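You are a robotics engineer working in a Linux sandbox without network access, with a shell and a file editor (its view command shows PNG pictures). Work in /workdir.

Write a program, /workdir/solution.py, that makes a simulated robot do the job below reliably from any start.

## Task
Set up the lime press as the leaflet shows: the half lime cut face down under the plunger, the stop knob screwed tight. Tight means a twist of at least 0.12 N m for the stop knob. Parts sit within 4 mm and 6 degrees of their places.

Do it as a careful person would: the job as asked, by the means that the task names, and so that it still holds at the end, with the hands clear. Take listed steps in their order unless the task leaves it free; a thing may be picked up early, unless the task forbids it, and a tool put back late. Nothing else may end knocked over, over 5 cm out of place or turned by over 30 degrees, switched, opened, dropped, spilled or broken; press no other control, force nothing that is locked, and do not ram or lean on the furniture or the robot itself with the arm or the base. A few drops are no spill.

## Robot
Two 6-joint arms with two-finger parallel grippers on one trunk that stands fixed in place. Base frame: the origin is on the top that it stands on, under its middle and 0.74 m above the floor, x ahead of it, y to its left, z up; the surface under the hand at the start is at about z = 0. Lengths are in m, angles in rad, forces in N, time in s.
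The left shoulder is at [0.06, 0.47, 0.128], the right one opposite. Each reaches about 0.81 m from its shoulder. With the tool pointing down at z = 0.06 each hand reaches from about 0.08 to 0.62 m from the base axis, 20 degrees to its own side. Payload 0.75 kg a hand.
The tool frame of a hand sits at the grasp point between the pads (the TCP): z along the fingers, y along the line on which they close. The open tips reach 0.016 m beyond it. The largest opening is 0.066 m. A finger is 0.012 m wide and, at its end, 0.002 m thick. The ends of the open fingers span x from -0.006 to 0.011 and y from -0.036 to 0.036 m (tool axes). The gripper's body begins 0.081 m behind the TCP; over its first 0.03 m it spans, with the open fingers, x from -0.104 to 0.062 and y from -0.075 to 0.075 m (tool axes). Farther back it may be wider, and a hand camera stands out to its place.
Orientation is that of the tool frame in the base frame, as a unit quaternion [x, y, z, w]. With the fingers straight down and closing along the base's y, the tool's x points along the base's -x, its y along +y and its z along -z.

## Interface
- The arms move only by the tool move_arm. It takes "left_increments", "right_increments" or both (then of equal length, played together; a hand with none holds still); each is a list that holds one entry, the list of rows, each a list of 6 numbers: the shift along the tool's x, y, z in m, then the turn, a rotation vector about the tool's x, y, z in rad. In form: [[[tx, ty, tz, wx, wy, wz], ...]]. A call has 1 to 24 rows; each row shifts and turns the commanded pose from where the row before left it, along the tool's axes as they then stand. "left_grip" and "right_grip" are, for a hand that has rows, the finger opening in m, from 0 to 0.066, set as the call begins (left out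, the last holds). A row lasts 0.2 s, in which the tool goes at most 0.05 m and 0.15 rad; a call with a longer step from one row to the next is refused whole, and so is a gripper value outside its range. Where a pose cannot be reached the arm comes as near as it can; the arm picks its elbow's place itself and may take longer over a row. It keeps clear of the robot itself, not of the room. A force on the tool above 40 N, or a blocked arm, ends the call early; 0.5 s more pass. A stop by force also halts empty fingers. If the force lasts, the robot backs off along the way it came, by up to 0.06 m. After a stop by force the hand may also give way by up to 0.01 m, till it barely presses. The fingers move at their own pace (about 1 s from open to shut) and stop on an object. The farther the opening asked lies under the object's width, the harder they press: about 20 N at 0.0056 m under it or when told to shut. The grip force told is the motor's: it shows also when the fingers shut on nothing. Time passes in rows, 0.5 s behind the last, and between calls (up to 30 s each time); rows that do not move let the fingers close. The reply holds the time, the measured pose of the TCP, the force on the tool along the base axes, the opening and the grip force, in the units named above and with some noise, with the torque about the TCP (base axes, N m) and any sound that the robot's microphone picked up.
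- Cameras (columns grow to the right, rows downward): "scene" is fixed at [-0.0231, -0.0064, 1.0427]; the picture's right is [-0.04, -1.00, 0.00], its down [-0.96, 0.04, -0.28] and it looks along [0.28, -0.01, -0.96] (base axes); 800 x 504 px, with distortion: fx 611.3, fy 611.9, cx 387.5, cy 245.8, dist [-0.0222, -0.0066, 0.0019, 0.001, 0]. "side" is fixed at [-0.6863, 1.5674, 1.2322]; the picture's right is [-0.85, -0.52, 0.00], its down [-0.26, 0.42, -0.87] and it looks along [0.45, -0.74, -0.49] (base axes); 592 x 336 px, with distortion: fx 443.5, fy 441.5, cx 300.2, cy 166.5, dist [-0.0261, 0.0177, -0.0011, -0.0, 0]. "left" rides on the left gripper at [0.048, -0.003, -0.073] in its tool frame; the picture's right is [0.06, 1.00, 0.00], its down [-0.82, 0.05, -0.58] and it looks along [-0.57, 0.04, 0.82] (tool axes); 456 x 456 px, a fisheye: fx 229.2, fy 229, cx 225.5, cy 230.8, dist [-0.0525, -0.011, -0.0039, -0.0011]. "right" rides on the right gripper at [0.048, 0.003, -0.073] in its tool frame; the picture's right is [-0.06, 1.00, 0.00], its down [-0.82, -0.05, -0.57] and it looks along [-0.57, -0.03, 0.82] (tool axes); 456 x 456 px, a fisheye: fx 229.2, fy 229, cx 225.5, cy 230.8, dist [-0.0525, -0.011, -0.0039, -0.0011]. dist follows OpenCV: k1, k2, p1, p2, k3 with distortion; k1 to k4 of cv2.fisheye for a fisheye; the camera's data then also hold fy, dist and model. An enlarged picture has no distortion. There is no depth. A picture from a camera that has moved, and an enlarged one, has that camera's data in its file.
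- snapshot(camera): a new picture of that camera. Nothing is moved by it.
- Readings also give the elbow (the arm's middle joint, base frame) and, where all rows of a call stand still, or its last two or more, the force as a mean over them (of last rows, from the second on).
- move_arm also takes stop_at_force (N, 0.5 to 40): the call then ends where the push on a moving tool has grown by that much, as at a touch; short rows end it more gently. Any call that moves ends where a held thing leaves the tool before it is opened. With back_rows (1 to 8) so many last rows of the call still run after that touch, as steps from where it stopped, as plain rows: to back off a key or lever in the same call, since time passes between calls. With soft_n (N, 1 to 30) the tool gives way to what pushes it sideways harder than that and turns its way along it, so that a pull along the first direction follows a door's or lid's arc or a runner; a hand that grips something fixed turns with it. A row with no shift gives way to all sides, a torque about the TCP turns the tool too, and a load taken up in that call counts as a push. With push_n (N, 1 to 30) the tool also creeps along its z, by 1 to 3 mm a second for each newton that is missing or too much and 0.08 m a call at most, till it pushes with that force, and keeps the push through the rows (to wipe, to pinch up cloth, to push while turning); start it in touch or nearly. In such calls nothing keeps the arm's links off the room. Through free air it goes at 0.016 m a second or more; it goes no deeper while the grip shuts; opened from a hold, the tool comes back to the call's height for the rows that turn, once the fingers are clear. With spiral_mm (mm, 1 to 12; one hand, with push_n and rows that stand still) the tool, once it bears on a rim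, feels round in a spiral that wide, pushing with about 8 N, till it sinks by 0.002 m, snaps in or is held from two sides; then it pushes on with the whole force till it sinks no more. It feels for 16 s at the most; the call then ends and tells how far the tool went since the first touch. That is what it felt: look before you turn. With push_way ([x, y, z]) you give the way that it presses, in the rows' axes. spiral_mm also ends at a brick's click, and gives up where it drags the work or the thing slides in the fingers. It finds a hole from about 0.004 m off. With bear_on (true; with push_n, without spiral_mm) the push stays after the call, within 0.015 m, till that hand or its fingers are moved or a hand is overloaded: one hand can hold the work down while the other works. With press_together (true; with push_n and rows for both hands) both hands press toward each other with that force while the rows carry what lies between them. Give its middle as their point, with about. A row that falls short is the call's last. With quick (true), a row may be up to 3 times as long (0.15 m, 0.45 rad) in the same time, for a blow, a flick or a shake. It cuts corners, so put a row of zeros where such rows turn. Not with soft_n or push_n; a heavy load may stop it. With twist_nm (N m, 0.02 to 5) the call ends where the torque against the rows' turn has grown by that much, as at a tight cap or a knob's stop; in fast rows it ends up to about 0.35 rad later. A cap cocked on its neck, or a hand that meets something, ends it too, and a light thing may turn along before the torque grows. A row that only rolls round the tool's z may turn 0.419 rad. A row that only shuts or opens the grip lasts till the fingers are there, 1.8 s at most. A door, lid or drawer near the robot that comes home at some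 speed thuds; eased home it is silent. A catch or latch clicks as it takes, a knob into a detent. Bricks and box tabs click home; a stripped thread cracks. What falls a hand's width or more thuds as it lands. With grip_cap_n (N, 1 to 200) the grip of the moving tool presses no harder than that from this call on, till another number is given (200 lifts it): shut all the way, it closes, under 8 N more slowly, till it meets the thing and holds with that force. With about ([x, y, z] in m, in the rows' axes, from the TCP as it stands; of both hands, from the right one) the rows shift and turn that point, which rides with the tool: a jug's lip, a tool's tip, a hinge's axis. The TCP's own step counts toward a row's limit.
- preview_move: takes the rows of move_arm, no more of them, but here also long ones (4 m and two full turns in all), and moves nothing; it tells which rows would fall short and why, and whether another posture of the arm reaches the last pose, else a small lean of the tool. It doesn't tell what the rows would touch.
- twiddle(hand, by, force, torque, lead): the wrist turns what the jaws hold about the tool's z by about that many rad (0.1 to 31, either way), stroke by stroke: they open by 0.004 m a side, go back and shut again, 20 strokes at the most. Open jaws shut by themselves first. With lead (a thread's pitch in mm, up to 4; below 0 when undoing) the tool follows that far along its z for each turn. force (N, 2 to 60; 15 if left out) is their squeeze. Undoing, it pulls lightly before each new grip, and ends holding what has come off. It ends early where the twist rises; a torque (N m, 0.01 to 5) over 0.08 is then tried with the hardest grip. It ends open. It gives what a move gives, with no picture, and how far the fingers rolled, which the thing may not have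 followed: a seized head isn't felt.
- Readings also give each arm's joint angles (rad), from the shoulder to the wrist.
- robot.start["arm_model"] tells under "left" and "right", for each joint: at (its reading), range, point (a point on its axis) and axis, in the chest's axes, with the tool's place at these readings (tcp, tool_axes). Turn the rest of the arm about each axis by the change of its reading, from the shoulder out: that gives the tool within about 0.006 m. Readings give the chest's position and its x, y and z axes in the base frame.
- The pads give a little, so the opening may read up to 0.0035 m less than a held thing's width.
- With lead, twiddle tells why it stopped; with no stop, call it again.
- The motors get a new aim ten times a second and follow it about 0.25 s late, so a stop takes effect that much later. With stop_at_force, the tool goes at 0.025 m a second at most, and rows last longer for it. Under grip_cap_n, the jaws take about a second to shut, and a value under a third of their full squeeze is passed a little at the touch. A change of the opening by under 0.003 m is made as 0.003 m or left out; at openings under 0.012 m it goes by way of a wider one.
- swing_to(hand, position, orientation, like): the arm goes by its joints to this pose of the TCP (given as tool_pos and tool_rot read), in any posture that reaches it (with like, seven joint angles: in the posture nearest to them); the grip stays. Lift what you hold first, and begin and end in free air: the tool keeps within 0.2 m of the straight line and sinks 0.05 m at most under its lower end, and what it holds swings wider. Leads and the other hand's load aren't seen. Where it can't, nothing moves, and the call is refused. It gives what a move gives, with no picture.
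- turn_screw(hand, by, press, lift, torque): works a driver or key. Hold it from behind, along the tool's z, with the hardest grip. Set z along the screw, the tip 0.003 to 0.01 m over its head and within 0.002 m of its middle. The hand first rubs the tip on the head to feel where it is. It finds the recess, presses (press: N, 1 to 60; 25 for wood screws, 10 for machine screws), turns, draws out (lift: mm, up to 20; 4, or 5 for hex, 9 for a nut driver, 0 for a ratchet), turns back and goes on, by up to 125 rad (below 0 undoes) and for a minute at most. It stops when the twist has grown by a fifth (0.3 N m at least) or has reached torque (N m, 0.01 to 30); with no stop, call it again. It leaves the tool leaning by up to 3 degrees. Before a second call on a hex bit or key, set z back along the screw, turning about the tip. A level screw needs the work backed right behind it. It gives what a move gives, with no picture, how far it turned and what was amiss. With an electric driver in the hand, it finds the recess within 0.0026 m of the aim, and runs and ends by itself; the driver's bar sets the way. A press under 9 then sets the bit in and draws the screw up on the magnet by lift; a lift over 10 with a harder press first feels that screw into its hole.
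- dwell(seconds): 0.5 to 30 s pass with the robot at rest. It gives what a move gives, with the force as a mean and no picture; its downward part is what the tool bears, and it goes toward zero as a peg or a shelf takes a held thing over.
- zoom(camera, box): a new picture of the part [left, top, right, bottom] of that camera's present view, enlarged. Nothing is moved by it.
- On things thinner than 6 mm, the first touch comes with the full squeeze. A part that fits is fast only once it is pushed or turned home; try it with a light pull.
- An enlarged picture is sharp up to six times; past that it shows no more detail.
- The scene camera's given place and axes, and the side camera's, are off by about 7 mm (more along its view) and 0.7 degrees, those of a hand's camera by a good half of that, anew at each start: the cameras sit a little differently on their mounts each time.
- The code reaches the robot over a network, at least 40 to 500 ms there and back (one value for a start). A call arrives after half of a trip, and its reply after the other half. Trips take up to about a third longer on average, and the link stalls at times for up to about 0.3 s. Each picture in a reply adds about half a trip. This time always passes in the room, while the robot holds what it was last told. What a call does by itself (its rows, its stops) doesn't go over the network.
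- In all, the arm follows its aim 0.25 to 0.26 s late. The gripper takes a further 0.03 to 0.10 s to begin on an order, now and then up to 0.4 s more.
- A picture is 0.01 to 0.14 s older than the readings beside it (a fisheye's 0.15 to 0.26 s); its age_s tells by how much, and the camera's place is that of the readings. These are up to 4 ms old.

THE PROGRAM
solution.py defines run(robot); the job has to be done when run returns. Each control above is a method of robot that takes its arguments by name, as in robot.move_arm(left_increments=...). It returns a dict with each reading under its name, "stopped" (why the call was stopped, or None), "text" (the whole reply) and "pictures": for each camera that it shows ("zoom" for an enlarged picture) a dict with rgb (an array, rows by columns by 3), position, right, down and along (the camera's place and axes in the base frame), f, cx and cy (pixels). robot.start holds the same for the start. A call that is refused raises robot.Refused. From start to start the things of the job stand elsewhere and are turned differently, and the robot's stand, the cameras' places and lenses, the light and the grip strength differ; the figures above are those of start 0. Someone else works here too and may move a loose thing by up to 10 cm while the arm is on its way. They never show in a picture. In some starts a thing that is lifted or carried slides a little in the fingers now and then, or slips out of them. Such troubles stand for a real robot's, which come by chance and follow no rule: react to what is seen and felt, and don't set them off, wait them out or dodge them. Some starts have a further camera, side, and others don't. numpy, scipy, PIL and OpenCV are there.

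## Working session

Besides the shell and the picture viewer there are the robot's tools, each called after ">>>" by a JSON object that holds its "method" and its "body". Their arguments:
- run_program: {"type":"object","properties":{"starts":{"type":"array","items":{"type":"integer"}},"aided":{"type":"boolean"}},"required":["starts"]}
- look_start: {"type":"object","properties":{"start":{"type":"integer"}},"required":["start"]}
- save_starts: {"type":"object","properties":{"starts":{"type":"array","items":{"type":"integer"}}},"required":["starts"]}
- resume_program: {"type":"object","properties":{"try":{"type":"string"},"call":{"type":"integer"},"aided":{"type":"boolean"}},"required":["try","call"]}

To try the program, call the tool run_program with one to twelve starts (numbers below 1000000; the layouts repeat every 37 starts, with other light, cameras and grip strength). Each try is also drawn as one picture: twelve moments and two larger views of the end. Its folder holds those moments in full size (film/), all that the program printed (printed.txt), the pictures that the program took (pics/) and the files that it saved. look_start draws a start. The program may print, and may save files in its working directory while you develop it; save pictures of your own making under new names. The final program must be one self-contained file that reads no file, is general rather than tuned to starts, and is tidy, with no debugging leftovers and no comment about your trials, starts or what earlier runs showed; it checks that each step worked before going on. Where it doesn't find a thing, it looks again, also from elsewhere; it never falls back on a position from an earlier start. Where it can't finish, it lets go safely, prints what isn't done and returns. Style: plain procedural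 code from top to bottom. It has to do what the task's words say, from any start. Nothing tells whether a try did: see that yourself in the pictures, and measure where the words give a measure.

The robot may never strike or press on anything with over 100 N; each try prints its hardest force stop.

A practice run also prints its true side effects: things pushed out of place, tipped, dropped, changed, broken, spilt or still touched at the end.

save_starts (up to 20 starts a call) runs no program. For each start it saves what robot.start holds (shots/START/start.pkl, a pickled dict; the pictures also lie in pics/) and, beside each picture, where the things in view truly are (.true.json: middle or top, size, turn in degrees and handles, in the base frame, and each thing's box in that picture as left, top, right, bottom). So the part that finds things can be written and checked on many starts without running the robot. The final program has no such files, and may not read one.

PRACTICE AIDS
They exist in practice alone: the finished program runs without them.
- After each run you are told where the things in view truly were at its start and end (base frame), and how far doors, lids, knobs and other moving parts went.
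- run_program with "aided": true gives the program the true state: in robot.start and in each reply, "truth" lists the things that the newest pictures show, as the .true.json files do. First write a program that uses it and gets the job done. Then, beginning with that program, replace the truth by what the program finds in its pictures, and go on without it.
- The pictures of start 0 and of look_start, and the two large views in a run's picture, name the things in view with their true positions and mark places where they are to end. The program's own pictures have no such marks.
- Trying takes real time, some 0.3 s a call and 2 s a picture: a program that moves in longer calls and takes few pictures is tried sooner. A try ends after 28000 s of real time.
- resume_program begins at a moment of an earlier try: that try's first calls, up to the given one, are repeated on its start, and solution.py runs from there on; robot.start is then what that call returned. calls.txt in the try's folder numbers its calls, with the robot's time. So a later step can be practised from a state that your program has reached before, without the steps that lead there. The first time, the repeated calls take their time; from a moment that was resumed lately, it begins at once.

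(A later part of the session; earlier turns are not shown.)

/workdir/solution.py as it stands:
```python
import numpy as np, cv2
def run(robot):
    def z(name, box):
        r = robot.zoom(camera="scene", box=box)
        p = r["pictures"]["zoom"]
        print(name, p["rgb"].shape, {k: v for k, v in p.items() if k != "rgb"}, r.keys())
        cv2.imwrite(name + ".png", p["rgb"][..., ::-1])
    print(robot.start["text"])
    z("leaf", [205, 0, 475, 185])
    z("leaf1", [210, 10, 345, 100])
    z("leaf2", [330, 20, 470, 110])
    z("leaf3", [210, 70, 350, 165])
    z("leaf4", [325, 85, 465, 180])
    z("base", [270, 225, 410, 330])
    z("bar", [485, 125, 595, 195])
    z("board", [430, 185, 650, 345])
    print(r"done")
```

```bash
cd /workdir; cat runs/004_start11/calls.txt; cat shots/11/pics/000_right.true.json; python3 - <<'E'
import pickle, numpy as np
for i in range(37):
    s=pickle.load(open(f'shots/{i}/start.pkl','rb'))
    p=s['pictures']['scene']; r=s['pictures']['right']
    print(i, np.round(p['position'],2), np.round(p['along'],2), round(p['f']), '|', s['left_tool_pos'], s['right_tool_pos'], np.round(s['arm_model']['right']['point'][1],3), np.round(s['chest position'],3), r['f'], r['rgb'].shape[:2], list(s['pictures']))
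E
```

```text
1 0.1 s zoom
2 0.2 s zoom
3 0.3 s zoom
4 0.4 s zoom
5 0.6 s zoom
6 0.7 s zoom
7 0.8 s zoom
8 0.9 s zoom
{"time_s": 0.0, "things": [{"name": "lime press base", "centre": [0.202, 0.063, 0.092], "size": [0.175, 0.115, 0.183], "yaw": -98.0, "tilt": 0, "foot_top_z": [0.0, 0.183], "box": [399, 72, 451, 156]}, {"name": "juice glass", "centre": [0.234, -0.168, 0.04], "size": [0.052, 0.052, 0.06], "yaw": 101.0, "tilt": 0, "foot_top_z": [0.01, 0.07], "box": [366, 79, 424, 138]}, {"name": "drip collar", "centre": [0.247, -0.426, 0.011], "size": [0.058, 0.058, 0.022], "yaw": -112.0, "tilt": 0, "foot_top_z": [0.0, 0.022], "box": [214, 71, 259, 109]}, {"name": "pip strainer", "centre": [0.151, -0.308, 0.01], "size": [0.058, 0.058, 0.018], "yaw": -97.0, "tilt": 4, "foot_top_z": [-0.001, 0.022], "box": [288, 21, 344, 65]}, {"name": "half lime", "centre": [0.316, -0.321, 0.023], "size": [0.045, 0.045, 0.025], "yaw": -18.0, "tilt": 0, "foot_top_z": [0.01, 0.035], "box": [290, 121, 323, 153]}, {"name": "plunger bar", "centre": [0.464, -0.291, 0.032], "size": [0.154, 0.044, 0.064], "yaw": 72.0, "tilt": 0, "foot_top_z": [0.0, 0.064], "box": [273, 200, 304, 227]}, {"name": "stop knob", "centre": [0.3, -0.255, 0.024], "size": [0.028, 0.028, 0.028], "yaw": -154.0, "tilt": 0, "foot_top_z": [0.01, 0.038], "box": [338, 123, 361, 147]}, {"name": "press board", "centre": [0.285, -0.25, 0.005], "size": [0.26, 0.22, 0.01], "yaw": -90.0, "tilt": 0, "foot_top_z": [0.0, 0.01], "box": [254, 41, 433, 200]}, {"name": "lime press leaflet", "centre": [0.528, 0.098, 0.133], "size": [0.42, 0.193, 0.265], "yaw": -93.0, "tilt": 0, "foot_top_z": [0.0, 0.265], "box": [355, 198, 460, 326]}]}0 [-0.02 -0.01  1.04] [ 0.28 -0.01 -0.96] 611 | [0.3434, 0.0784, 0.2212] [0.3216, -0.2661, 0.2615] [ 0.06 -0.47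  0.  ] [0.    0.    0.128] 229.2 (456, 456) ['scene', 'right', 'left', 'side']
1 [-0.11 -0.06  1.37] [ 0.31 -0.02 -0.95] 677 | [0.2868, 0.0271, 0.2579] [0.3746, -0.3953, 0.2489] [ 0.06 -0.47  0.  ] [-0.    -0.     0.128] 229.2 (456, 456) ['scene', 'right', 'left', 'side']
2 [-0.04  0.19  1.1 ] [ 0.35 -0.25 -0.9 ] 575 | [0.3952, 0.47, 0.2032] [0.2764, -0.3625, 0.321] [ 0.06 -0.47  0.  ] [-0.    -0.     0.128] 229.2 (456, 456) ['scene', 'right', 'left', 'side']
3 [ 0.14 -0.    1.13] [ 0.15  0.07 -0.99] 402 | [0.3964, 0.4712, 0.2834] [0.2532, -0.3635, 0.2885] [ 0.06 -0.47  0.  ] [-0.    -0.     0.128] 229.2 (456, 456) ['scene', 'right', 'left', 'side']
4 [0.21 0.12 1.16] [-0.01 -0.24 -0.97] 614 | [0.3961, 0.4709, 0.2513] [0.4026, -0.427, 0.2565] [ 0.06 -0.47  0.  ] [0.    0.    0.128] 229.2 (456, 456) ['scene', 'right', 'left', 'side']
5 [0.44 0.   1.12] [-0.14 -0.08 -0.99] 565 | [0.3956, 0.4697, 0.2032] [0.2836, -0.3078, 0.3529] [ 0.06 -0.47  0.  ] [ 0.    -0.     0.128] 229.2 (456, 456) ['scene', 'right', 'left', 'side']
6 [0.05 0.02 1.03] [ 0.21 -0.07 -0.98] 626 | [0.3506, 0.0357, 0.2201] [0.2707, -0.2278, 0.3308] [ 0.06 -0.47  0.  ] [ 0.    -0.     0.128] 229.2 (456, 456) ['scene', 'right', 'left', 'side']
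7 [-0.03  0.18  1.14] [ 0.3  -0.16 -0.94] 602 | [0.3968, 0.4695, 0.2961] [0.3498, -0.3707, 0.301] [ 0.06 -0.47  0.  ] [-0.    -0.     0.128] 229.2 (456, 456) ['scene', 'right', 'left', 'side']
8 [-0.3   0.07  1.35] [ 0.39 -0.02 -0.92] 677 | [0.3953, 0.4695, 0.2029] [0.2715, -0.2266, 0.3221] [ 0.06 -0.47  0.  ] [0.    0.    0.128] 229.2 (456, 456) ['scene', 'right', 'left', 'side']
9 [ 0.02 -0.13  1.08] [ 0.19 -0.03 -0.98] 646 | [0.2888, 0.0089, 0.2207] [0.3317, -0.4792, 0.2664] [ 0.06 -0.47  0.  ] [-0.     0.     0.128] 229.2 (456, 456) ['scene', 'right', 'left', 'side']
10 [-0.15  0.15  1.31] [ 0.34 -0.1  -0.94] 677 | [0.3451, 0.0725, 0.2205] [0.3964, -0.2984, 0.2228] [ 0.06 -0.47  0.  ] [-0.    -0.     0.128] 229.2 (456, 456) ['scene', 'right', 'left', 'side']
11 [-0.09 -0.04  1.08] [ 0.31  0.02 -0.95] 616 | [0.3965, 0.4695, 0.2623] [0.303, -0.4321, 0.2677] [ 0.06 -0.47  0.  ] [-0.     0.     0.128] 229.2 (456, 456) ['scene', 'right', 'left', 'side']
12 [0.12 0.11 1.17] [ 0.1  -0.04 -0.99] 537 | [0.397, 0.4698, 0.298] [0.3348, -0.3827, 0.304] [ 0.06 -0.47  0.  ] [-0.     0.     0.128] 229.2 (456, 456) ['scene', 'right', 'left', 'side']
13 [-0.   -0.11  1.15] [ 0.25  0.02 -0.97] 569 | [0.3965, 0.4699, 0.2669] [0.3867, -0.4588, 0.2723] [ 0.06 -0.47  0.  ] [-0.     0.     0.128] 229.2 (456, 456) ['scene', 'right', 'left', 'side']
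14 [-0.03  0.    1.08] [ 0.28  0.04 -0.96] 677 | [0.3966, 0.4706, 0.2839] [0.3112, -0.2784, 0.2902] [ 0.06 -0.47  0.  ] [0.    0.    0.128] 229.2 (456, 456) ['scene', 'right', 'left', 'side']
15 [ 0.02 -0.01  1.11] [ 0.2   0.02 -0.98] 677 | [0.3951, 0.4712, 0.2036] [0.3077, -0.2835, 0.34] [ 0.06 -0.47  0.  ] [-0.    -0.     0.128] 229.2 (456, 456) ['scene', 'right', 'left', 'side']
16 [ 0.03 -0.32  1.06] [ 0.28  0.17 -0.95] 578 | [0.396, 0.4707, 0.2442] [0.3598, -0.4637, 0.2499] [ 0.06 -0.47  0.  ] [0.    0.    0.128] 229.2 (456, 456) ['scene', 'right', 'left', 'side']
17 [-0.08 -0.1   1.03] [ 0.29  0.07 -0.95] 622 | [0.337, 0.1028, 0.2201] [0.2921, -0.199, 0.293] [ 0.06 -0.47  0.  ] [0.    0.    0.128] 229.2 (456, 456) ['scene', 'right', 'left', 'side']
18 [-0.12  0.02  1.  ] [ 0.37 -0.02 -0.93] 677 | [0.3409, 0.0904, 0.26] [0.291, -0.2008, 0.2719] [ 0.06 -0.47  0.  ] [-0.    -0.     0.128] 229.2 (456, 456) ['scene', 'right', 'left', 'side']
19 [0.   0.03 1.02] [ 0.31 -0.24 -0.92] 610 | [0.2885, -0.0047, 0.2202] [0.3049, -0.4404, 0.3364] [ 0.06 -0.47  0.  ] [-0.     0.     0.128] 229.2 (456, 456) ['scene', 'right', 'left', 'side']
20 [-0.12 -0.19  1.04] [ 0.3   0.09 -0.95] 553 | [0.3495, 0.0457, 0.2209] [0.386, -0.2892, 0.2227] [ 0.06 -0.47  0.  ] [-0.    -0.     0.128] 229.2 (456, 456) ['scene', 'right', 'left', 'side']
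21 [-0.13 -0.04  1.1 ] [ 0.3   0.02 -0.96] 667 | [0.3953, 0.4698, 0.2035] [0.2713, -0.4145, 0.3198] [ 0.06 -0.47  0.  ] [-0.    -0.     0.128] 229.2 (456, 456) ['scene', 'right', 'left', 'side']
22 [ 0.09 -0.16  1.07] [ 0.15  0.01 -0.99] 641 | [0.2876, -0.0061, 0.2205] [0.3223, -0.3373, 0.3292] [ 0.06 -0.47  0.  ] [0.    0.    0.128] 229.2 (456, 456) ['scene', 'right', 'left', 'side']
23 [-0.08 -0.03  1.39] [ 0.24  0.01 -0.97] 677 | [0.35, 0.0391, 0.2209] [0.3232, -0.2657, 0.296] [ 0.06 -0.47  0.  ] [-0.    -0.     0.128] 229.2 (456, 456) ['scene', 'right', 'left', 'side']
24 [-0.21  0.11  1.41] [ 0.34 -0.07 -0.94] 677 | [0.3951, 0.4698, 0.2036] [0.3023, -0.3457, 0.35] [ 0.06 -0.47  0.  ] [-0.     0.     0.128] 229.2 (456, 456) ['scene', 'right', 'left', 'side']
25 [-0.13  0.26  1.32] [ 0.29 -0.22 -0.93] 677 | [0.3501, 0.0437, 0.2209] [0.3152, -0.2746, 0.2999] [ 0.06 -0.47  0.  ] [-0.    -0.     0.128] 229.2 (456, 456) ['scene', 'right', 'left', 'side']
26 [-0.17  0.06  1.12] [ 0.37 -0.04 -0.93] 644 | [0.3966, 0.4698, 0.2664] [0.3508, -0.4255, 0.272] [ 0.06 -0.47  0.  ] [-0.     0.     0.128] 229.2 (456, 456) ['scene', 'right', 'left', 'side']
27 [ 0.06 -0.28  1.4 ] [ 0.04  0.19 -0.98] 626 | [0.2881, 0.0035, 0.2207] [0.3769, -0.3306, 0.2227] [ 0.06 -0.47  0.  ] [0.    0.    0.128] 229.2 (456, 456) ['scene', 'right', 'left', 'side']
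28 [-0.17  0.04  1.43] [ 0.34 -0.03 -0.94] 677 | [0.3951, 0.47, 0.2034] [0.2964, -0.4313, 0.3445] [ 0.06 -0.47  0.  ] [0.    0.    0.128] 229.2 (456, 456) ['scene', 'right', 'left', 'side']
29 [ 0.04 -0.25  1.02] [ 0.18  0.2  -0.96] 434 | [0.2881, 0.0156, 0.221] [0.3023, -0.2895, 0.313] [ 0.06 -0.47  0.  ] [-0.    -0.     0.128] 229.2 (456, 456) ['scene', 'right', 'left', 'side']
30 [-0.06  0.08  1.02] [ 0.25 -0.17 -0.95] 622 | [0.2886, 0.0063, 0.2204] [0.3183, -0.2712, 0.2761] [ 0.06 -0.47  0.  ] [ 0.    -0.     0.128] 229.2 (456, 456) ['scene', 'right', 'left', 'side']
31 [ 0.07 -0.11  1.13] [ 0.21  0.01 -0.98] 520 | [0.3962, 0.4691, 0.2603] [0.3531, -0.4379, 0.2664] [ 0.06 -0.47  0.  ] [-0.     0.     0.128] 229.2 (456, 456) ['scene', 'right', 'left', 'side']
32 [ 0.   -0.34  1.01] [ 0.3   0.27 -0.92] 597 | [0.2889, -0.0034, 0.2236] [0.4089, -0.419, 0.2654] [ 0.06 -0.47  0.  ] [-0.    -0.     0.128] 229.2 (456, 456) ['scene', 'right', 'left', 'side']
33 [-0.19  0.19  1.39] [ 0.33 -0.11 -0.94] 677 | [0.3953, 0.4698, 0.2035] [0.3137, -0.3221, 0.3197] [ 0.06 -0.47  0.  ] [ 0.    -0.     0.128] 229.2 (456, 456) ['scene', 'right', 'left', 'side']
34 [0.16 0.03 1.11] [ 0.14  0.01 -0.99] 677 | [0.3374, 0.103, 0.2215] [0.3664, -0.1988, 0.2221] [ 0.06 -0.47  0.  ] [ 0.    -0.     0.128] 229.2 (456, 456) ['scene', 'right', 'left', 'side']
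35 [-0.08  0.12  1.33] [ 0.29 -0.14 -0.95] 677 | [0.3517, 0.0334, 0.2233] [0.287, -0.2061, 0.2872] [ 0.06 -0.47  0.  ] [0.    0.    0.128] 229.2 (456, 456) ['scene', 'right', 'left', 'side']
36 [0.1  0.09 1.06] [ 0.18 -0.06 -0.98] 619 | [0.3502, 0.0419, 0.2207] [0.3515, -0.2251, 0.2227] [ 0.06 -0.47  0.  ] [0.    0.    0.128] 229.2 (456, 456) ['scene', 'right', 'left', 'side']
```

View /workdir/runs/005_start11/pics/000_scene.png

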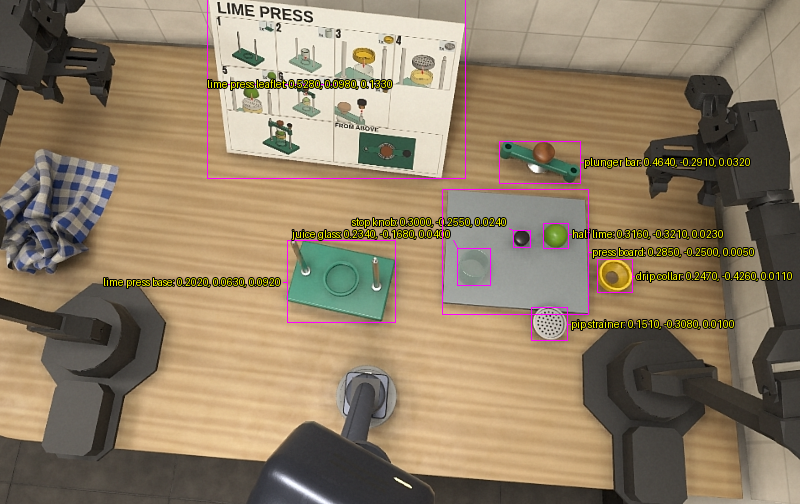

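View /workdir/shots/11/pics/000_right.png

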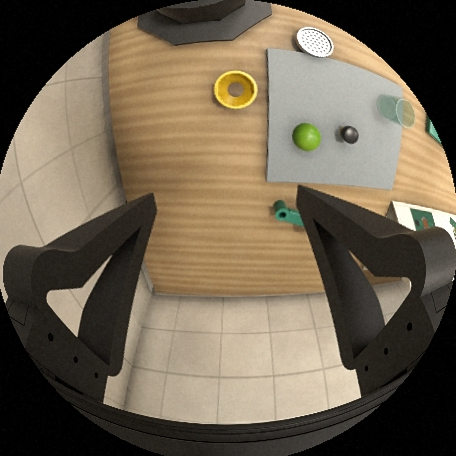

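```bash
mkdir -p /workdir/dev && cd /workdir/dev && cat > exphead.py <<'E'
import numpy as np, cv2, pickle, time
from scipy.spatial.transform import Rotation as Rot
np.set_printoptions(precision=4, suppress=True, linewidth=200)
LOG = []
S = {}
def keep(tag, r):
    r = dict(r); r["tag"] = tag
    r["pictures"] = {c: dict(p, rgb=cv2.imencode(".png", p["rgb"])[1]) for c, p in r.get("pictures", {}).items()}
    LOG.append(r)
def dump():
    pickle.dump(LOG, open("log.pkl", "wb"))
def pose(r, h):
    return np.array(r[h + "_tool_pos"]), Rot.from_quat(r[h + "_tool_rot"]).as_matrix()
def grip_rot(az, tilt):
    return (Rot.from_euler("z", az, degrees=True) * Rot.from_euler("y", 180 - tilt, degrees=True)).as_matrix()
def begin(robot):
    S["robot"] = robot
    S["r"] = robot.start
    for h in ("left", "right"):
        S[h] = pose(robot.start, h)
    keep("start", robot.start)
def go(h, p, R=None, step=0.03, turn=0.12, rest=1, tag="", **kw):
    p0, R0 = S[h]
    p = np.array(p, float)
    R = R0 if R is None else R
    w = Rot.from_matrix(R0.T @ R).as_rotvec()
    n = max(1, int(np.ceil(max(np.linalg.norm(p - p0) / step, np.linalg.norm(w) / turn))))
    rows = []
    for i in range(n):
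        Ri = R0 @ Rot.from_rotvec(w * i / n).as_matrix()
        rows.append([*map(float, Ri.T @ (p - p0) / n), *map(float, w / n)])
    rows += [[0.0] * 6] * rest
    for i in range(0, len(rows), 24):
        r = S["robot"].move_arm(**{h + "_increments": [rows[i:i + 24]]}, **kw)
    S[h] = (p, R)
    S["r"] = r
    q, Q = pose(r, h)
    print(tag, h, "t", r["time"], "cmd", p, "err mm", (q - p) * 1e3, "deg", Rot.from_matrix(Q @ R.T).as_rotvec(degrees=True), "F", r[h + "_force"], r["stopped"], list(r["pictures"]))
    r["cmd"] = (p, R)
    keep(tag, r)
    return r
def snap(c, tag=""):
    r = S["robot"].snapshot(camera=c); r["at"] = {k: v for k, v in S["r"].items() if k not in ("pictures", "at")}; keep(tag, r); return r
def zoom(c, box, tag=""):
    r = S["robot"].zoom(camera=c, box=[int(b) for b in box]); r["at"] = {k: v for k, v in S["r"].items() if k not in ("pictures", "at")}; keep(tag, r); return r
def proj(cam, P):
    d = np.asarray(P, float) - cam["position"]
    x, y, z = d @ cam["right"], d @ cam["down"], d @ cam["along"]
    if cam.get("model") == "fisheye":
        r = np.hypot(x, y); t = np.arctan2(r, z); k = cam["dist"]
        s = t * (1 + k[0] * t**2 + k[1] * t**4 + k[2] * t**6 + k[3] * t**8) / np.maximum(r, 1e-9)
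        return np.stack([cam["cx"] + cam["f"] * x * s, cam["cy"] + cam["fy"] * y * s], -1)
    return np.stack([cam["cx"] + cam["f"] * x / z, cam["cy"] + cam["f"] * y / z], -1)
E
cat exphead.py - > ../solution.py <<'E'
def run(robot):
    begin(robot)
    t = time.time()
    r = go("right", [0.28, -0.30, 0.20], grip_rot(0, 0), tag="m1")
    print(r["text"]); print(time.time() - t)
    for i in range(3):
        go("right", S["right"][0], tag="still")
    for d in ([1,0,0],)*5 + ([-1,0,0],)*8 + ([0,1,0],)*5+ ([0,-1,0],)*8 + ([0,0,1],)*6+ ([0,0,-1],)*6:
        go("right", S["right"][0] + np.array(d) * 0.002, tag="small")
    print(time.time() - t)
    r = snap("right", "hand"); print(r["text"], {k: v for k, v in r["pictures"]["right"].items() if k != "rgb"})
    r = zoom("right", [128, 100, 328, 300], "handzoom"); print(r["text"], {k: v for k, v in r["pictures"]["zoom"].items() if k != "rgb"}, r["pictures"]["zoom"]["rgb"].shape)
    print(time.time() - t)
    dump()
E
```

```text
(no output)
```

>>> {"method": "run_program", "body": {"starts": [11], "aided": true}}

```text
start 11: the program ran to its end; ended at 42 s after 44 calls; force stops 0; side effects: none; picture: runs/006_start11/film.png
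truly, at the start (base frame, m): lime press base middle [0.202, 0.063, 0.092], turned -98.0 degrees; juice glass middle [0.234, -0.168, 0.04], turned 101.0 degrees; drip collar middle [0.247, -0.426, 0.011], turned -112.0 degrees; pip strainer middle [0.151, -0.308, 0.01], turned -97.0 degrees; half lime middle [0.316, -0.321, 0.023], turned -18.0 degrees; plunger bar middle [0.464, -0.291, 0.032], turned 72.0 degrees; stop knob middle [0.3, -0.255, 0.024], turned -154.0 degrees; press board middle [0.285, -0.25, 0.005], turned -90.0 degrees; lime press leaflet middle [0.528, 0.098, 0.133], turned -93.0 degrees
truly, at the end (base frame, m): lime press base middle [0.202, 0.063, 0.092], turned -98.0 degrees; juice glass middle [0.234, -0.168, 0.04], turned 101.0 degrees; drip collar middle [0.247, -0.426, 0.011], turned -112.0 degrees; pip strainer middle [0.151, -0.308, 0.01], turned -97.0 degrees; half lime middle [0.316, -0.321, 0.023], turned -18.0 degrees; plunger bar middle [0.464, -0.291, 0.032], turned 72.0 degrees; stop knob middle [0.3, -0.255, 0.024], turned -154.0 degrees; press board middle [0.285, -0.25, 0.005], turned -90.0 degrees; lime press leaflet middle [0.528, 0.098, 0.133], turned -93.0 degrees
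 1.3 -1.3] deg [-0.3438 -0.1146 -0.    ] F [4.8, 3.5, 1.0] None []
small right t 29.2 cmd [ 0.274 -0.304  0.2  ] err mm [ 2.4  1.5 -1.5] deg [-0.3438 -0.1146  0.1146] F [5.4, 3.7, 1.8] None []
small right t 30.2 cmd [ 0.274 -0.306  0.2  ] err mm [ 2.7  1.3 -1.4] deg [-0.2292 -0.1146  0.1146] F [4.5, 3.9, 1.9] None []
small right t 31.1 cmd [ 0.274 -0.306  0.202] err mm [ 1.9  0.5 -2.5] deg [-0.3438  0.      0.1146] F [4.9, 3.3, -0.6] None []
small right t 32.1 cmd [ 0.274 -0.306  0.204] err mm [ 0.7 -0.4 -4.5] deg [-0.573   0.3438  0.1146] F [1.4, 1.2, -3.5] None []
small right t 33.1 cmd [ 0.274 -0.306  0.206] err mm [ 0.  -0.9 -5.8] deg [-0.6875  0.4584  0.1146] F [0.9, 0.0, -4.1] None []
small right t 34.0 cmd [ 0.274 -0.306  0.208] err mm [-0.1 -1.  -5.3] deg [-0.6875  0.4584  0.1146] F [0.2, 0.2, -5.0] None []
small right t 35.0 cmd [ 0.274 -0.306  0.21 ] err mm [-0.2 -0.9 -5.8] deg [-0.6875  0.4584  0.1146] F [0.4, 0.5, -4.5] None []
small right t 36.0 cmd [ 0.274 -0.306  0.212] err mm [ 0.6 -0.5 -5.3] deg [-0.573   0.3438  0.1146] F [-1.2, -0.2, -4.3] None []
small right t 36.9 cmd [ 0.274 -0.306  0.21 ] err mm [ 0.7 -0.5 -3.1] deg [-0.573   0.3438  0.1146] F [2.6, 1.8, 0.7] None []
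small right t 37.9 cmd [ 0.274 -0.306  0.208] err mm [ 1.5  0.2 -1.3] deg [-0.4584  0.      0.1146] F [4.8, 3.7, 3.4] None []
small right t 38.9 cmd [ 0.274 -0.306  0.206] err mm [ 1.3  0.2 -0.9] deg [-0.3438  0.      0.1146] F [4.1, 2.3, 3.2] None []
small right t 39.8 cmd [ 0.274 -0.306  0.204] err mm [ 1.7  0.7 -0.2] deg [-0.2292 -0.1146  0.1146] F [4.4, 2.9, 3.1] None []
small right t 40.8 cmd [ 0.274 -0.306  0.202] err mm [ 1.6  0.6 -0.4] deg [-0.2292 -0.2292  0.1146] F [4.1, 3.0, 3.1] None []
small right t 41.8 cmd [ 0.274 -0.306  0.2  ] err mm [1.3 0.4 0.2] deg [-0.2292 -0.1146  0.1146] F [3.8, 1.9, 3.4] None []
29.012751579284668
taken {'position': array([ 0.2283, -0.3019,  0.2727]), 'right': array([ 0.0596,  0.9982, -0.0028]), 'down': array([ 0.8163, -0.0472,  0.5757]), 'along': array([ 0.5745, -0.0366, -0.8177]), 'f': 229.2, 'cx': 225.5, 'cy': 230.8, 'fy': 229.0, 'dist': array([-0.0525, -0.011 , -0.0039, -0.0011]), 'model': 'fisheye', 'age_s': 0.217}
1.78 times; it has an f, cx and cy of its own {'position': array([ 0.2283, -0.302 ,  0.2727]), 'right': array([ 0.0596,  0.9982, -0.0029]), 'down': array([ 0.8163, -0.0472,  0.5756]), 'along': array([ 0.5745, -0.0366, -0.8177]), 'f': 408.4, 'cx': 220.8, 'cy': 308.0, 'age_s': 0.224} (456, 456, 3)
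30.177658319473267
```

```bash
cd /workdir; cut -c1-170 runs/006_start11/printed.txt | head -52
```

```text
m1 right t 2.0 cmd [ 0.28 -0.3   0.2 ] err mm [ 1.5 -0.4  2.9] deg [-0.1146 -0.1146  0.1146] F [0.3, 0.4, 3.4] None []
time: 2.0
left_tool_pos: [0.3965, 0.4695, 0.2622]
left_tool_rot: [0.0, 1.0, 0.001, -0.007]
left_force: [1.3, 0.0, 1.7]
left_ft_torque: [-0.05, 0.11, 0.01]
left_gripper_width: 0.0661
left_gripper_force: 0.0
left_joint angles: [0.003, -0.063, 0.0, 1.531, -0.002, 1.688, 0.002]
left_elbow: [0.1011, 0.47, 0.4311]
right_tool_pos: [0.2815, -0.3004, 0.2029]
right_tool_rot: [-0.001, 1.0, -0.001, 0.001]
right_force: [0.3, 0.4, 3.4]
right_ft_torque: [-0.09, 0.21, 0.02]
right_gripper_width: 0.0661
right_gripper_force: 0.0
right_joint angles: [0.654, -0.258, 0.0, 1.932, -0.002, 1.47, 0.653]
right_elbow: [0.0449, -0.482, 0.4331]
right joints allow a turn about the tool's z of: [2.269, -3.665]
chest position: [-0.0001, 0.0001, 0.1281]
chest axes: [[1.0, 0.0, 0.0], [0.0, 1.0, 0.0], [0.0, 0.0, 1.0]]
1.4699759483337402
still right t 3.0 cmd [ 0.28 -0.3   0.2 ] err mm [ 1.5 -0.4  2.7] deg [-0.1146 -0.1146  0.1146] F [0.7, -1.2, 3.3] None []
still right t 4.0 cmd [ 0.28 -0.3   0.2 ] err mm [ 1.4 -0.5  2.6] deg [-0.2292  0.      0.1146] F [0.8, 0.7, 2.9] None []
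still right t 4.9 cmd [ 0.28 -0.3   0.2 ] err mm [ 1.4 -0.5  2.4] deg [-0.2292  0.      0.1146] F [0.5, -0.1, 3.2] None []
small right t 5.9 cmd [ 0.282 -0.3    0.2  ] err mm [ 1.  -0.1  0.8] deg [-0.2292  0.     -0.    ] F [1.5, 1.8, 2.4] None []
small right t 6.9 cmd [ 0.284 -0.3    0.2  ] err mm [-0.6  0.1  0.7] deg [-0.1146 -0.1146 -0.    ] F [-0.2, 0.9, 1.4] None []
small right t 7.8 cmd [ 0.286 -0.3    0.2  ] err mm [-1.9 -0.8  0. ] deg [-0.2292 -0.1146 -0.    ] F [-2.9, -0.8, -0.1] None []
small right t 8.8 cmd [ 0.288 -0.3    0.2  ] err mm [-2.2 -1.5 -1.2] deg [-0.3438  0.1146 -0.    ] F [-4.9, -3.3, -1.7] None []
small right t 9.8 cmd [ 0.29 -0.3   0.2 ] err mm [-2.6 -1.7 -1.3] deg [-0.3438  0.1146 -0.    ] F [-4.7, -2.8, -3.4] None []
small right t 10.7 cmd [ 0.288 -0.3    0.2  ] err mm [-0.5 -1.4 -1.3] deg [-0.3438  0.1146 -0.    ] F [-1.4, -1.6, -0.8] None []
small right t 11.7 cmd [ 0.286 -0.3    0.2  ] err mm [ 1.1 -1.  -1.4] deg [-0.3438  0.1146 -0.    ] F [3.4, 1.3, 1.0] None []
small right t 12.7 cmd [ 0.284 -0.3    0.2  ] err mm [ 2.6 -0.3 -1.5] deg [-0.3438  0.1146 -0.    ] F [4.9, 3.0, 2.1] None []
small right t 13.6 cmd [ 0.282 -0.3    0.2  ] err mm [ 2.1  0.3 -2.3] deg [-0.4584  0.2292  0.1146] F [6.7, 4.4, 2.1] None []
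small right t 14.6 cmd [ 0.28 -0.3   0.2 ] err mm [ 1.3 -0.3 -2.5] deg [-0.4584  0.2292  0.1146] F [5.4, 3.4, 2.9] None []
small right t 15.6 cmd [ 0.278 -0.3    0.2  ] err mm [ 2.2 -0.4 -1.6] deg [-0.3438  0.     -0.    ] F [5.5, 5.1, 1.2] None []
small right t 16.6 cmd [ 0.276 -0.3    0.2  ] err mm [ 2.1 -0.4 -1.6] deg [-0.3438  0.     -0.    ] F [5.5, 3.6, 1.5] None []
small right t 17.6 cmd [ 0.274 -0.3    0.2  ] err mm [ 2.1 -0.4 -1.2] deg [-0.2292 -0.1146 -0.    ] F [6.0, 4.1, 2.1] None []
small right t 18.5 cmd [ 0.274 -0.298  0.2  ] err mm [ 0.8 -0.7 -1. ] deg [-0.2292 -0.1146 -0.    ] F [2.5, 1.0, -1.1] None []
small right t 19.5 cmd [ 0.274 -0.296  0.2  ] err mm [ 0.4 -2.  -1.3] deg [-0.2292 -0.1146 -0.    ] F [-0.4, -1.6, -1.1] None []
small right t 20.4 cmd [ 0.274 -0.294  0.2  ] err mm [-0.9 -2.5 -1.1] deg [-0.2292 -0.1146 -0.    ] F [-3.8, -3.1, -1.3] None []
small right t 21.4 cmd [ 0.274 -0.292  0.2  ] err mm [-1.1 -2.5 -1.9] deg [-0.3438  0.     -0.    ] F [-3.8, -3.6, -3.1] None []
small right t 22.4 cmd [ 0.274 -0.29   0.2  ] err mm [-2.  -2.3 -1.8] deg [-0.3438  0.1146 -0.    ] F [-3.9, -4.1, -2.0] None []
small right t 23.4 cmd [ 0.274 -0.292  0.2  ] err mm [-1.5 -0.7 -1.7] deg [-0.3438  0.     -0.    ] F [-1.9, -0.3, -1.3] None []
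small right t 24.4 cmd [ 0.274 -0.294  0.2  ] err mm [-0.4  0.1 -1.8] deg [-0.3438  0.     -0.    ] F [-0.5, 0.2, -0.8] None []
small right t 25.3 cmd [ 0.274 -0.296  0.2  ] err mm [ 0.5  0.4 -1.9] deg [-0.3438  0.1146  0.1146] F [5.1, 4.3, 3.2] None []
small right t 26.3 cmd [ 0.274 -0.298  0.2  ] err mm [ 1.4  1.5 -1.9] deg [-0.3438  0.1146 -0.    ] F [4.4, 4.0, 1.9] None []
small right t 27.3 cmd [ 0.274 -0.3    0.2  ] err mm [ 1.5  1.6 -1.8] deg [-0.3438  0.     -0.    ] F [4.8, 4.9, 1.8] None []
small right t 28.2 cmd [ 0.274 -0.302  0.2  ] err mm [ 2.1  1.3 -1.3] deg [-0.3438 -0.1146 -0.    ] F [4.8, 3.5, 1.0] None []
small right t 29.2 cmd [ 0.274 -0.304  0.2  ] err mm [ 2.4  1.5 -1.5] deg [-0.3438 -0.1146  0.1146] F [5.4, 3.7, 1.8] None []
small right t 30.2 cmd [ 0.274 -0.306  0.2  ] err mm [ 2.7  1.3 -1.4] deg [-0.2292 -0.1146  0.1146] F [4.5, 3.9, 1.9] None []
small right t 31.1 cmd [ 0.274 -0.306  0.202] err mm [ 1.9  0.5 -2.5] deg [-0.3438  0.      0.1146] F [4.9, 3.3, -0.6] None []
```

```bash
cd /workdir/dev && cat exphead.py - > ../solution.py <<'E'
def scenezoom(P, half, tag):
    cam = S["robot"].start["pictures"]["scene"]
    u, v = proj(cam, P)
    return zoom("scene", [max(0, u - half * 1.58), max(0, v - half), min(800, u + half * 1.58), min(504, v + half)], tag)
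def look(h, P, az, tilt, dist, tag, half=70):
    R = grip_rot(az, tilt)
    sg = 1 if h == "right" else -1
    along = R @ np.array([-0.57, -0.03 * sg, 0.82])
    p = np.array(P) - along * dist - R @ np.array([0.048, 0.003 * sg, -0.073])
    return p, R
def view(h, p, R, P, tag, half=70):
    go(h, p, R, rest=3, tag=tag)
    cam = snap(h, tag)["pictures"][h]
    u, v = proj(cam, P)
    zoom(h, [max(0, u - half), max(0, v - half), min(456, u + half), min(456, v + half)], tag + "z")
def run(robot):
    begin(robot)
    go("left", [0.33, 0.40, 0.30], grip_rot(-60, 40), tag="l0")
    go("left", [0.22, 0.02, 0.36], grip_rot(-90, 90), tag="l1")
    scenezoom([0.22, 0.12, 0.36], 95, "grip_top")
    go("left", [0.22, 0.02, 0.36], grip_rot(-90, 90) @ Rot.from_euler("z", 90, degrees=True).as_matrix(), tag="l2")
    scenezoom([0.22, 0.12, 0.36], 95, "grip_side")
    go("left", [0.22, 0.02, 0.36], grip_rot(-90, 90) @ Rot.from_euler("z", 175, degrees=True).as_matrix(), tag="l3")
    scenezoom([0.22, 0.12, 0.36], 95, "grip_under")
    go("left", [0.22, 0.02, 0.36], grip_rot(-90, 90), tag="l1")
    go("left", [0.25, 0.25, 0.28], grip_rot(-60, 20), tag="l4")
    B = np.array([0.202, 0.063, 0.09])
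    view("left", [0.22, 0.10, 0.26], grip_rot(-90, 0), B, "base1", 110)
    view("left", [0.22, 0.10, 0.26], grip_rot(-140, 10), B, "base2", 110)
    view("left", [0.29, 0.10, 0.26], grip_rot(-170, 10), B, "base3", 110)
    view("left", [0.29, 0.10, 0.15], grip_rot(-170, 20), B, "base4", 130)
    view("left", [0.29, 0.10, 0.10], grip_rot(-170, 25), B, "base5", 130)
    go("left", [0.29, 0.10, 0.26], grip_rot(-170, 10))
    go("left", [0.30, 0.35, 0.26], grip_rot(-30, 0))
    view("right", [0.44, -0.30, 0.11], grip_rot(0, 15), [0.464, -0.291, 0.04], "bar1", 130)
    view("right", [0.39, -0.28, 0.06], grip_rot(-10, 40), [0.464, -0.291, 0.04], "bar2", 130)
    go("right", [0.36, -0.28, 0.14], grip_rot(30, 20))
    view("right", [0.30, -0.255, 0.07], grip_rot(60, 10), [0.3, -0.255, 0.024], "knob1", 60)
    go("right", [0.34, -0.24, 0.12], grip_rot(120, 20))
    view("right", [0.33, -0.23, 0.05], grip_rot(170, 30), [0.3, -0.255, 0.024], "knob2", 70)
    view("right", [0.30, -0.19, 0.07], grip_rot(150, 40), [0.234, -0.168, 0.04], "glass1", 80)
    go("right", [0.30, -0.19, 0.14], grip_rot(120, 20))
    view("right", [0.234, -0.168, 0.12], grip_rot(90, 20), [0.234, -0.168, 0.04], "glass2", 80)
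    go("right", [0.25, -0.30, 0.16], grip_rot(60, 0))
    view("right", [0.25, -0.426, 0.06], grip_rot(-60, 15), [0.247, -0.426, 0.011], "collar1", 80)
    go("right", [0.25, -0.35, 0.14], grip_rot(60, 0))
    view("right", [0.16, -0.308, 0.06], grip_rot(170, 10), [0.151, -0.308, 0.01], "strainer1", 80)
    go("right", [0.25, -0.35, 0.2], grip_rot(60, 0))
    dump()
E
```

```text
(no output)
```

>>> {"method": "run_program", "body": {"starts": [11], "aided": true}}

```text
start 11: the program crashed; ended at 28 s after 19 calls; force stops 0; side effects: none; picture: runs/007_start11/film.png
truly, at the start (base frame, m): lime press base middle [0.202, 0.063, 0.092], turned -98.0 degrees; juice glass middle [0.234, -0.168, 0.04], turned 101.0 degrees; drip collar middle [0.247, -0.426, 0.011], turned -112.0 degrees; pip strainer middle [0.151, -0.308, 0.01], turned -97.0 degrees; half lime middle [0.316, -0.321, 0.023], turned -18.0 degrees; plunger bar middle [0.464, -0.291, 0.032], turned 72.0 degrees; stop knob middle [0.3, -0.255, 0.024], turned -154.0 degrees; press board middle [0.285, -0.25, 0.005], turned -90.0 degrees; lime press leaflet middle [0.528, 0.098, 0.133], turned -93.0 degrees
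truly, at the end (base frame, m): lime press base middle [0.202, 0.063, 0.092], turned -98.0 degrees; juice glass middle [0.234, -0.168, 0.04], turned 101.0 degrees; drip collar middle [0.247, -0.426, 0.011], turned -112.0 degrees; pip strainer middle [0.151, -0.308, 0.01], turned -97.0 degrees; half lime middle [0.316, -0.321, 0.023], turned -18.0 degrees; plunger bar middle [0.464, -0.291, 0.032], turned 72.0 degrees; stop knob middle [0.3, -0.255, 0.024], turned -154.0 degrees; press board middle [0.285, -0.25, 0.005], turned -90.0 degrees
l0 left t 3.0 cmd [0.33 0.4  0.3 ] err mm [2.5 1.5 0.3] deg [ 0.2379 -0.0131  0.4823] F [5.7, 0.2, 3.7] None []
l1 left t 6.6 cmd [0.22 0.02 0.36] err mm [ 1.  -0.9 -7.1] deg [ 1.1459 -0.3438  0.3438] F [-4.7, 5.0, -2.5] None []
l2 left t 9.3 cmd [0.22 0.02 0.36] err mm [-0.1 -1.  -8.9] deg [ 1.6375 28.7386  0.4094] F [-1.4, 3.2, -4.1] None []
l3 left t 10.2 cmd [0.22 0.02 0.36] err mm [-0.5 -1.5 -7.4] deg [  1.7078 111.8969   1.9536] F [-2.1, 3.4, -2.8] None []
l1 left t 16.9 cmd [0.22 0.02 0.36] err mm [ 1.4 -1.3 -6.1] deg [  1.4184 111.9214   2.0939] F [-0.9, 1.8, -2.1] None []
l4 left t 19.6 cmd [0.25 0.25 0.28] err mm [-107.4  -21.5   88.2] deg [ -5.5002 109.7527   5.3849] F [-1.2, -0.7, 2.7] None []
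base1 left t 22.0 cmd [0.22 0.1  0.26] err mm [-70.4 -21.5 136. ] deg [ -4.5577 109.7651   5.982 ] F [-5.1, 7.4, -1.6] None []
base2 left t 25.0 cmd [0.22 0.1  0.26] err mm [-64.7 -26.9 129.4] deg [ -3.8923 110.112    6.5218] F [6.3, -7.9, -0.6] None []
base3 left t 27.4 cmd [0.29 0.1  0.26] err mm [-161.7  -23.4   74. ] deg [ -4.9781 109.3852   5.5451] F [-0.1, 0.7, 2.4] None []
Traceback (most recent call last):
  File "solution.py", line 83, in run
    view("left", [0.29, 0.10, 0.26], grip_rot(-170, 10), B, "base3", 110)
    ~~~~^^^^^^^^^^^^^^^^^^^^^^^^^^^^^^^^^^^^^^^^^^^^^^^^^^^^^^^^^^^^^^^^^
  File "solution.py", line 68, in view
    zoom(h, [max(0, u - half), max(0, v - half), min(456, u + half), min(456, v + half)], tag + "z")
    ~~~~^^^^^^^^^^^^^^^^^^^^^^^^^^^^^^^^^^^^^^^^^^^^^^^^^^^^^^^^^^^^^^^^^^^^^^^^^^^^^^^^^^^^^^^^^^^^
  File "solution.py", line 45, in zoom
    r = S["robot"].zoom(camera=c, box=[int(b) for b in box]); r["at"] = {k: v for k, v in S["r"].items() if k not in ("pictures", "at")}; keep(tag, r); return r
Refused: 1221 is not a number from 0 to 456
```

```bash
cd /workdir/runs/007_start11; ls pics; cat calls.txt; python3 - <<'E'
import cv2, numpy as np, glob
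f=sorted(glob.glob('pics/*zoom.png'))[:2]
cv2.imwrite('/workdir/pics/a.png',np.hstack([cv2.imread(x) for x in f]))
E
```

```text
000_left.json
000_left.png
000_right.json
000_right.png
000_scene.json
000_scene.png
000_side.json
000_side.png
004_zoom.json
004_zoom.png
006_zoom.json
006_zoom.png
008_zoom.json
008_zoom.png
015_left.json
015_left.png
016_zoom.json
016_zoom.png
018_left.json
018_left.png
019_zoom.json
019_zoom.png
022_left.json
022_left.png
1 3.0 s move_arm
2 6.6 s move_arm
3 6.7 s zoom
4 9.3 s move_arm
5 9.4 s zoom
6 10.2 s move_arm
7 10.3 s zoom
8 15.7 s move_arm
9 16.9 s move_arm
10 19.6 s move_arm
11 22.0 s move_arm
12 22.1 s snapshot
13 22.2 s zoom
14 25.0 s move_arm
15 25.1 s snapshot
16 25.2 s zoom
17 27.4 s move_arm
18 27.5 s snapshot
```

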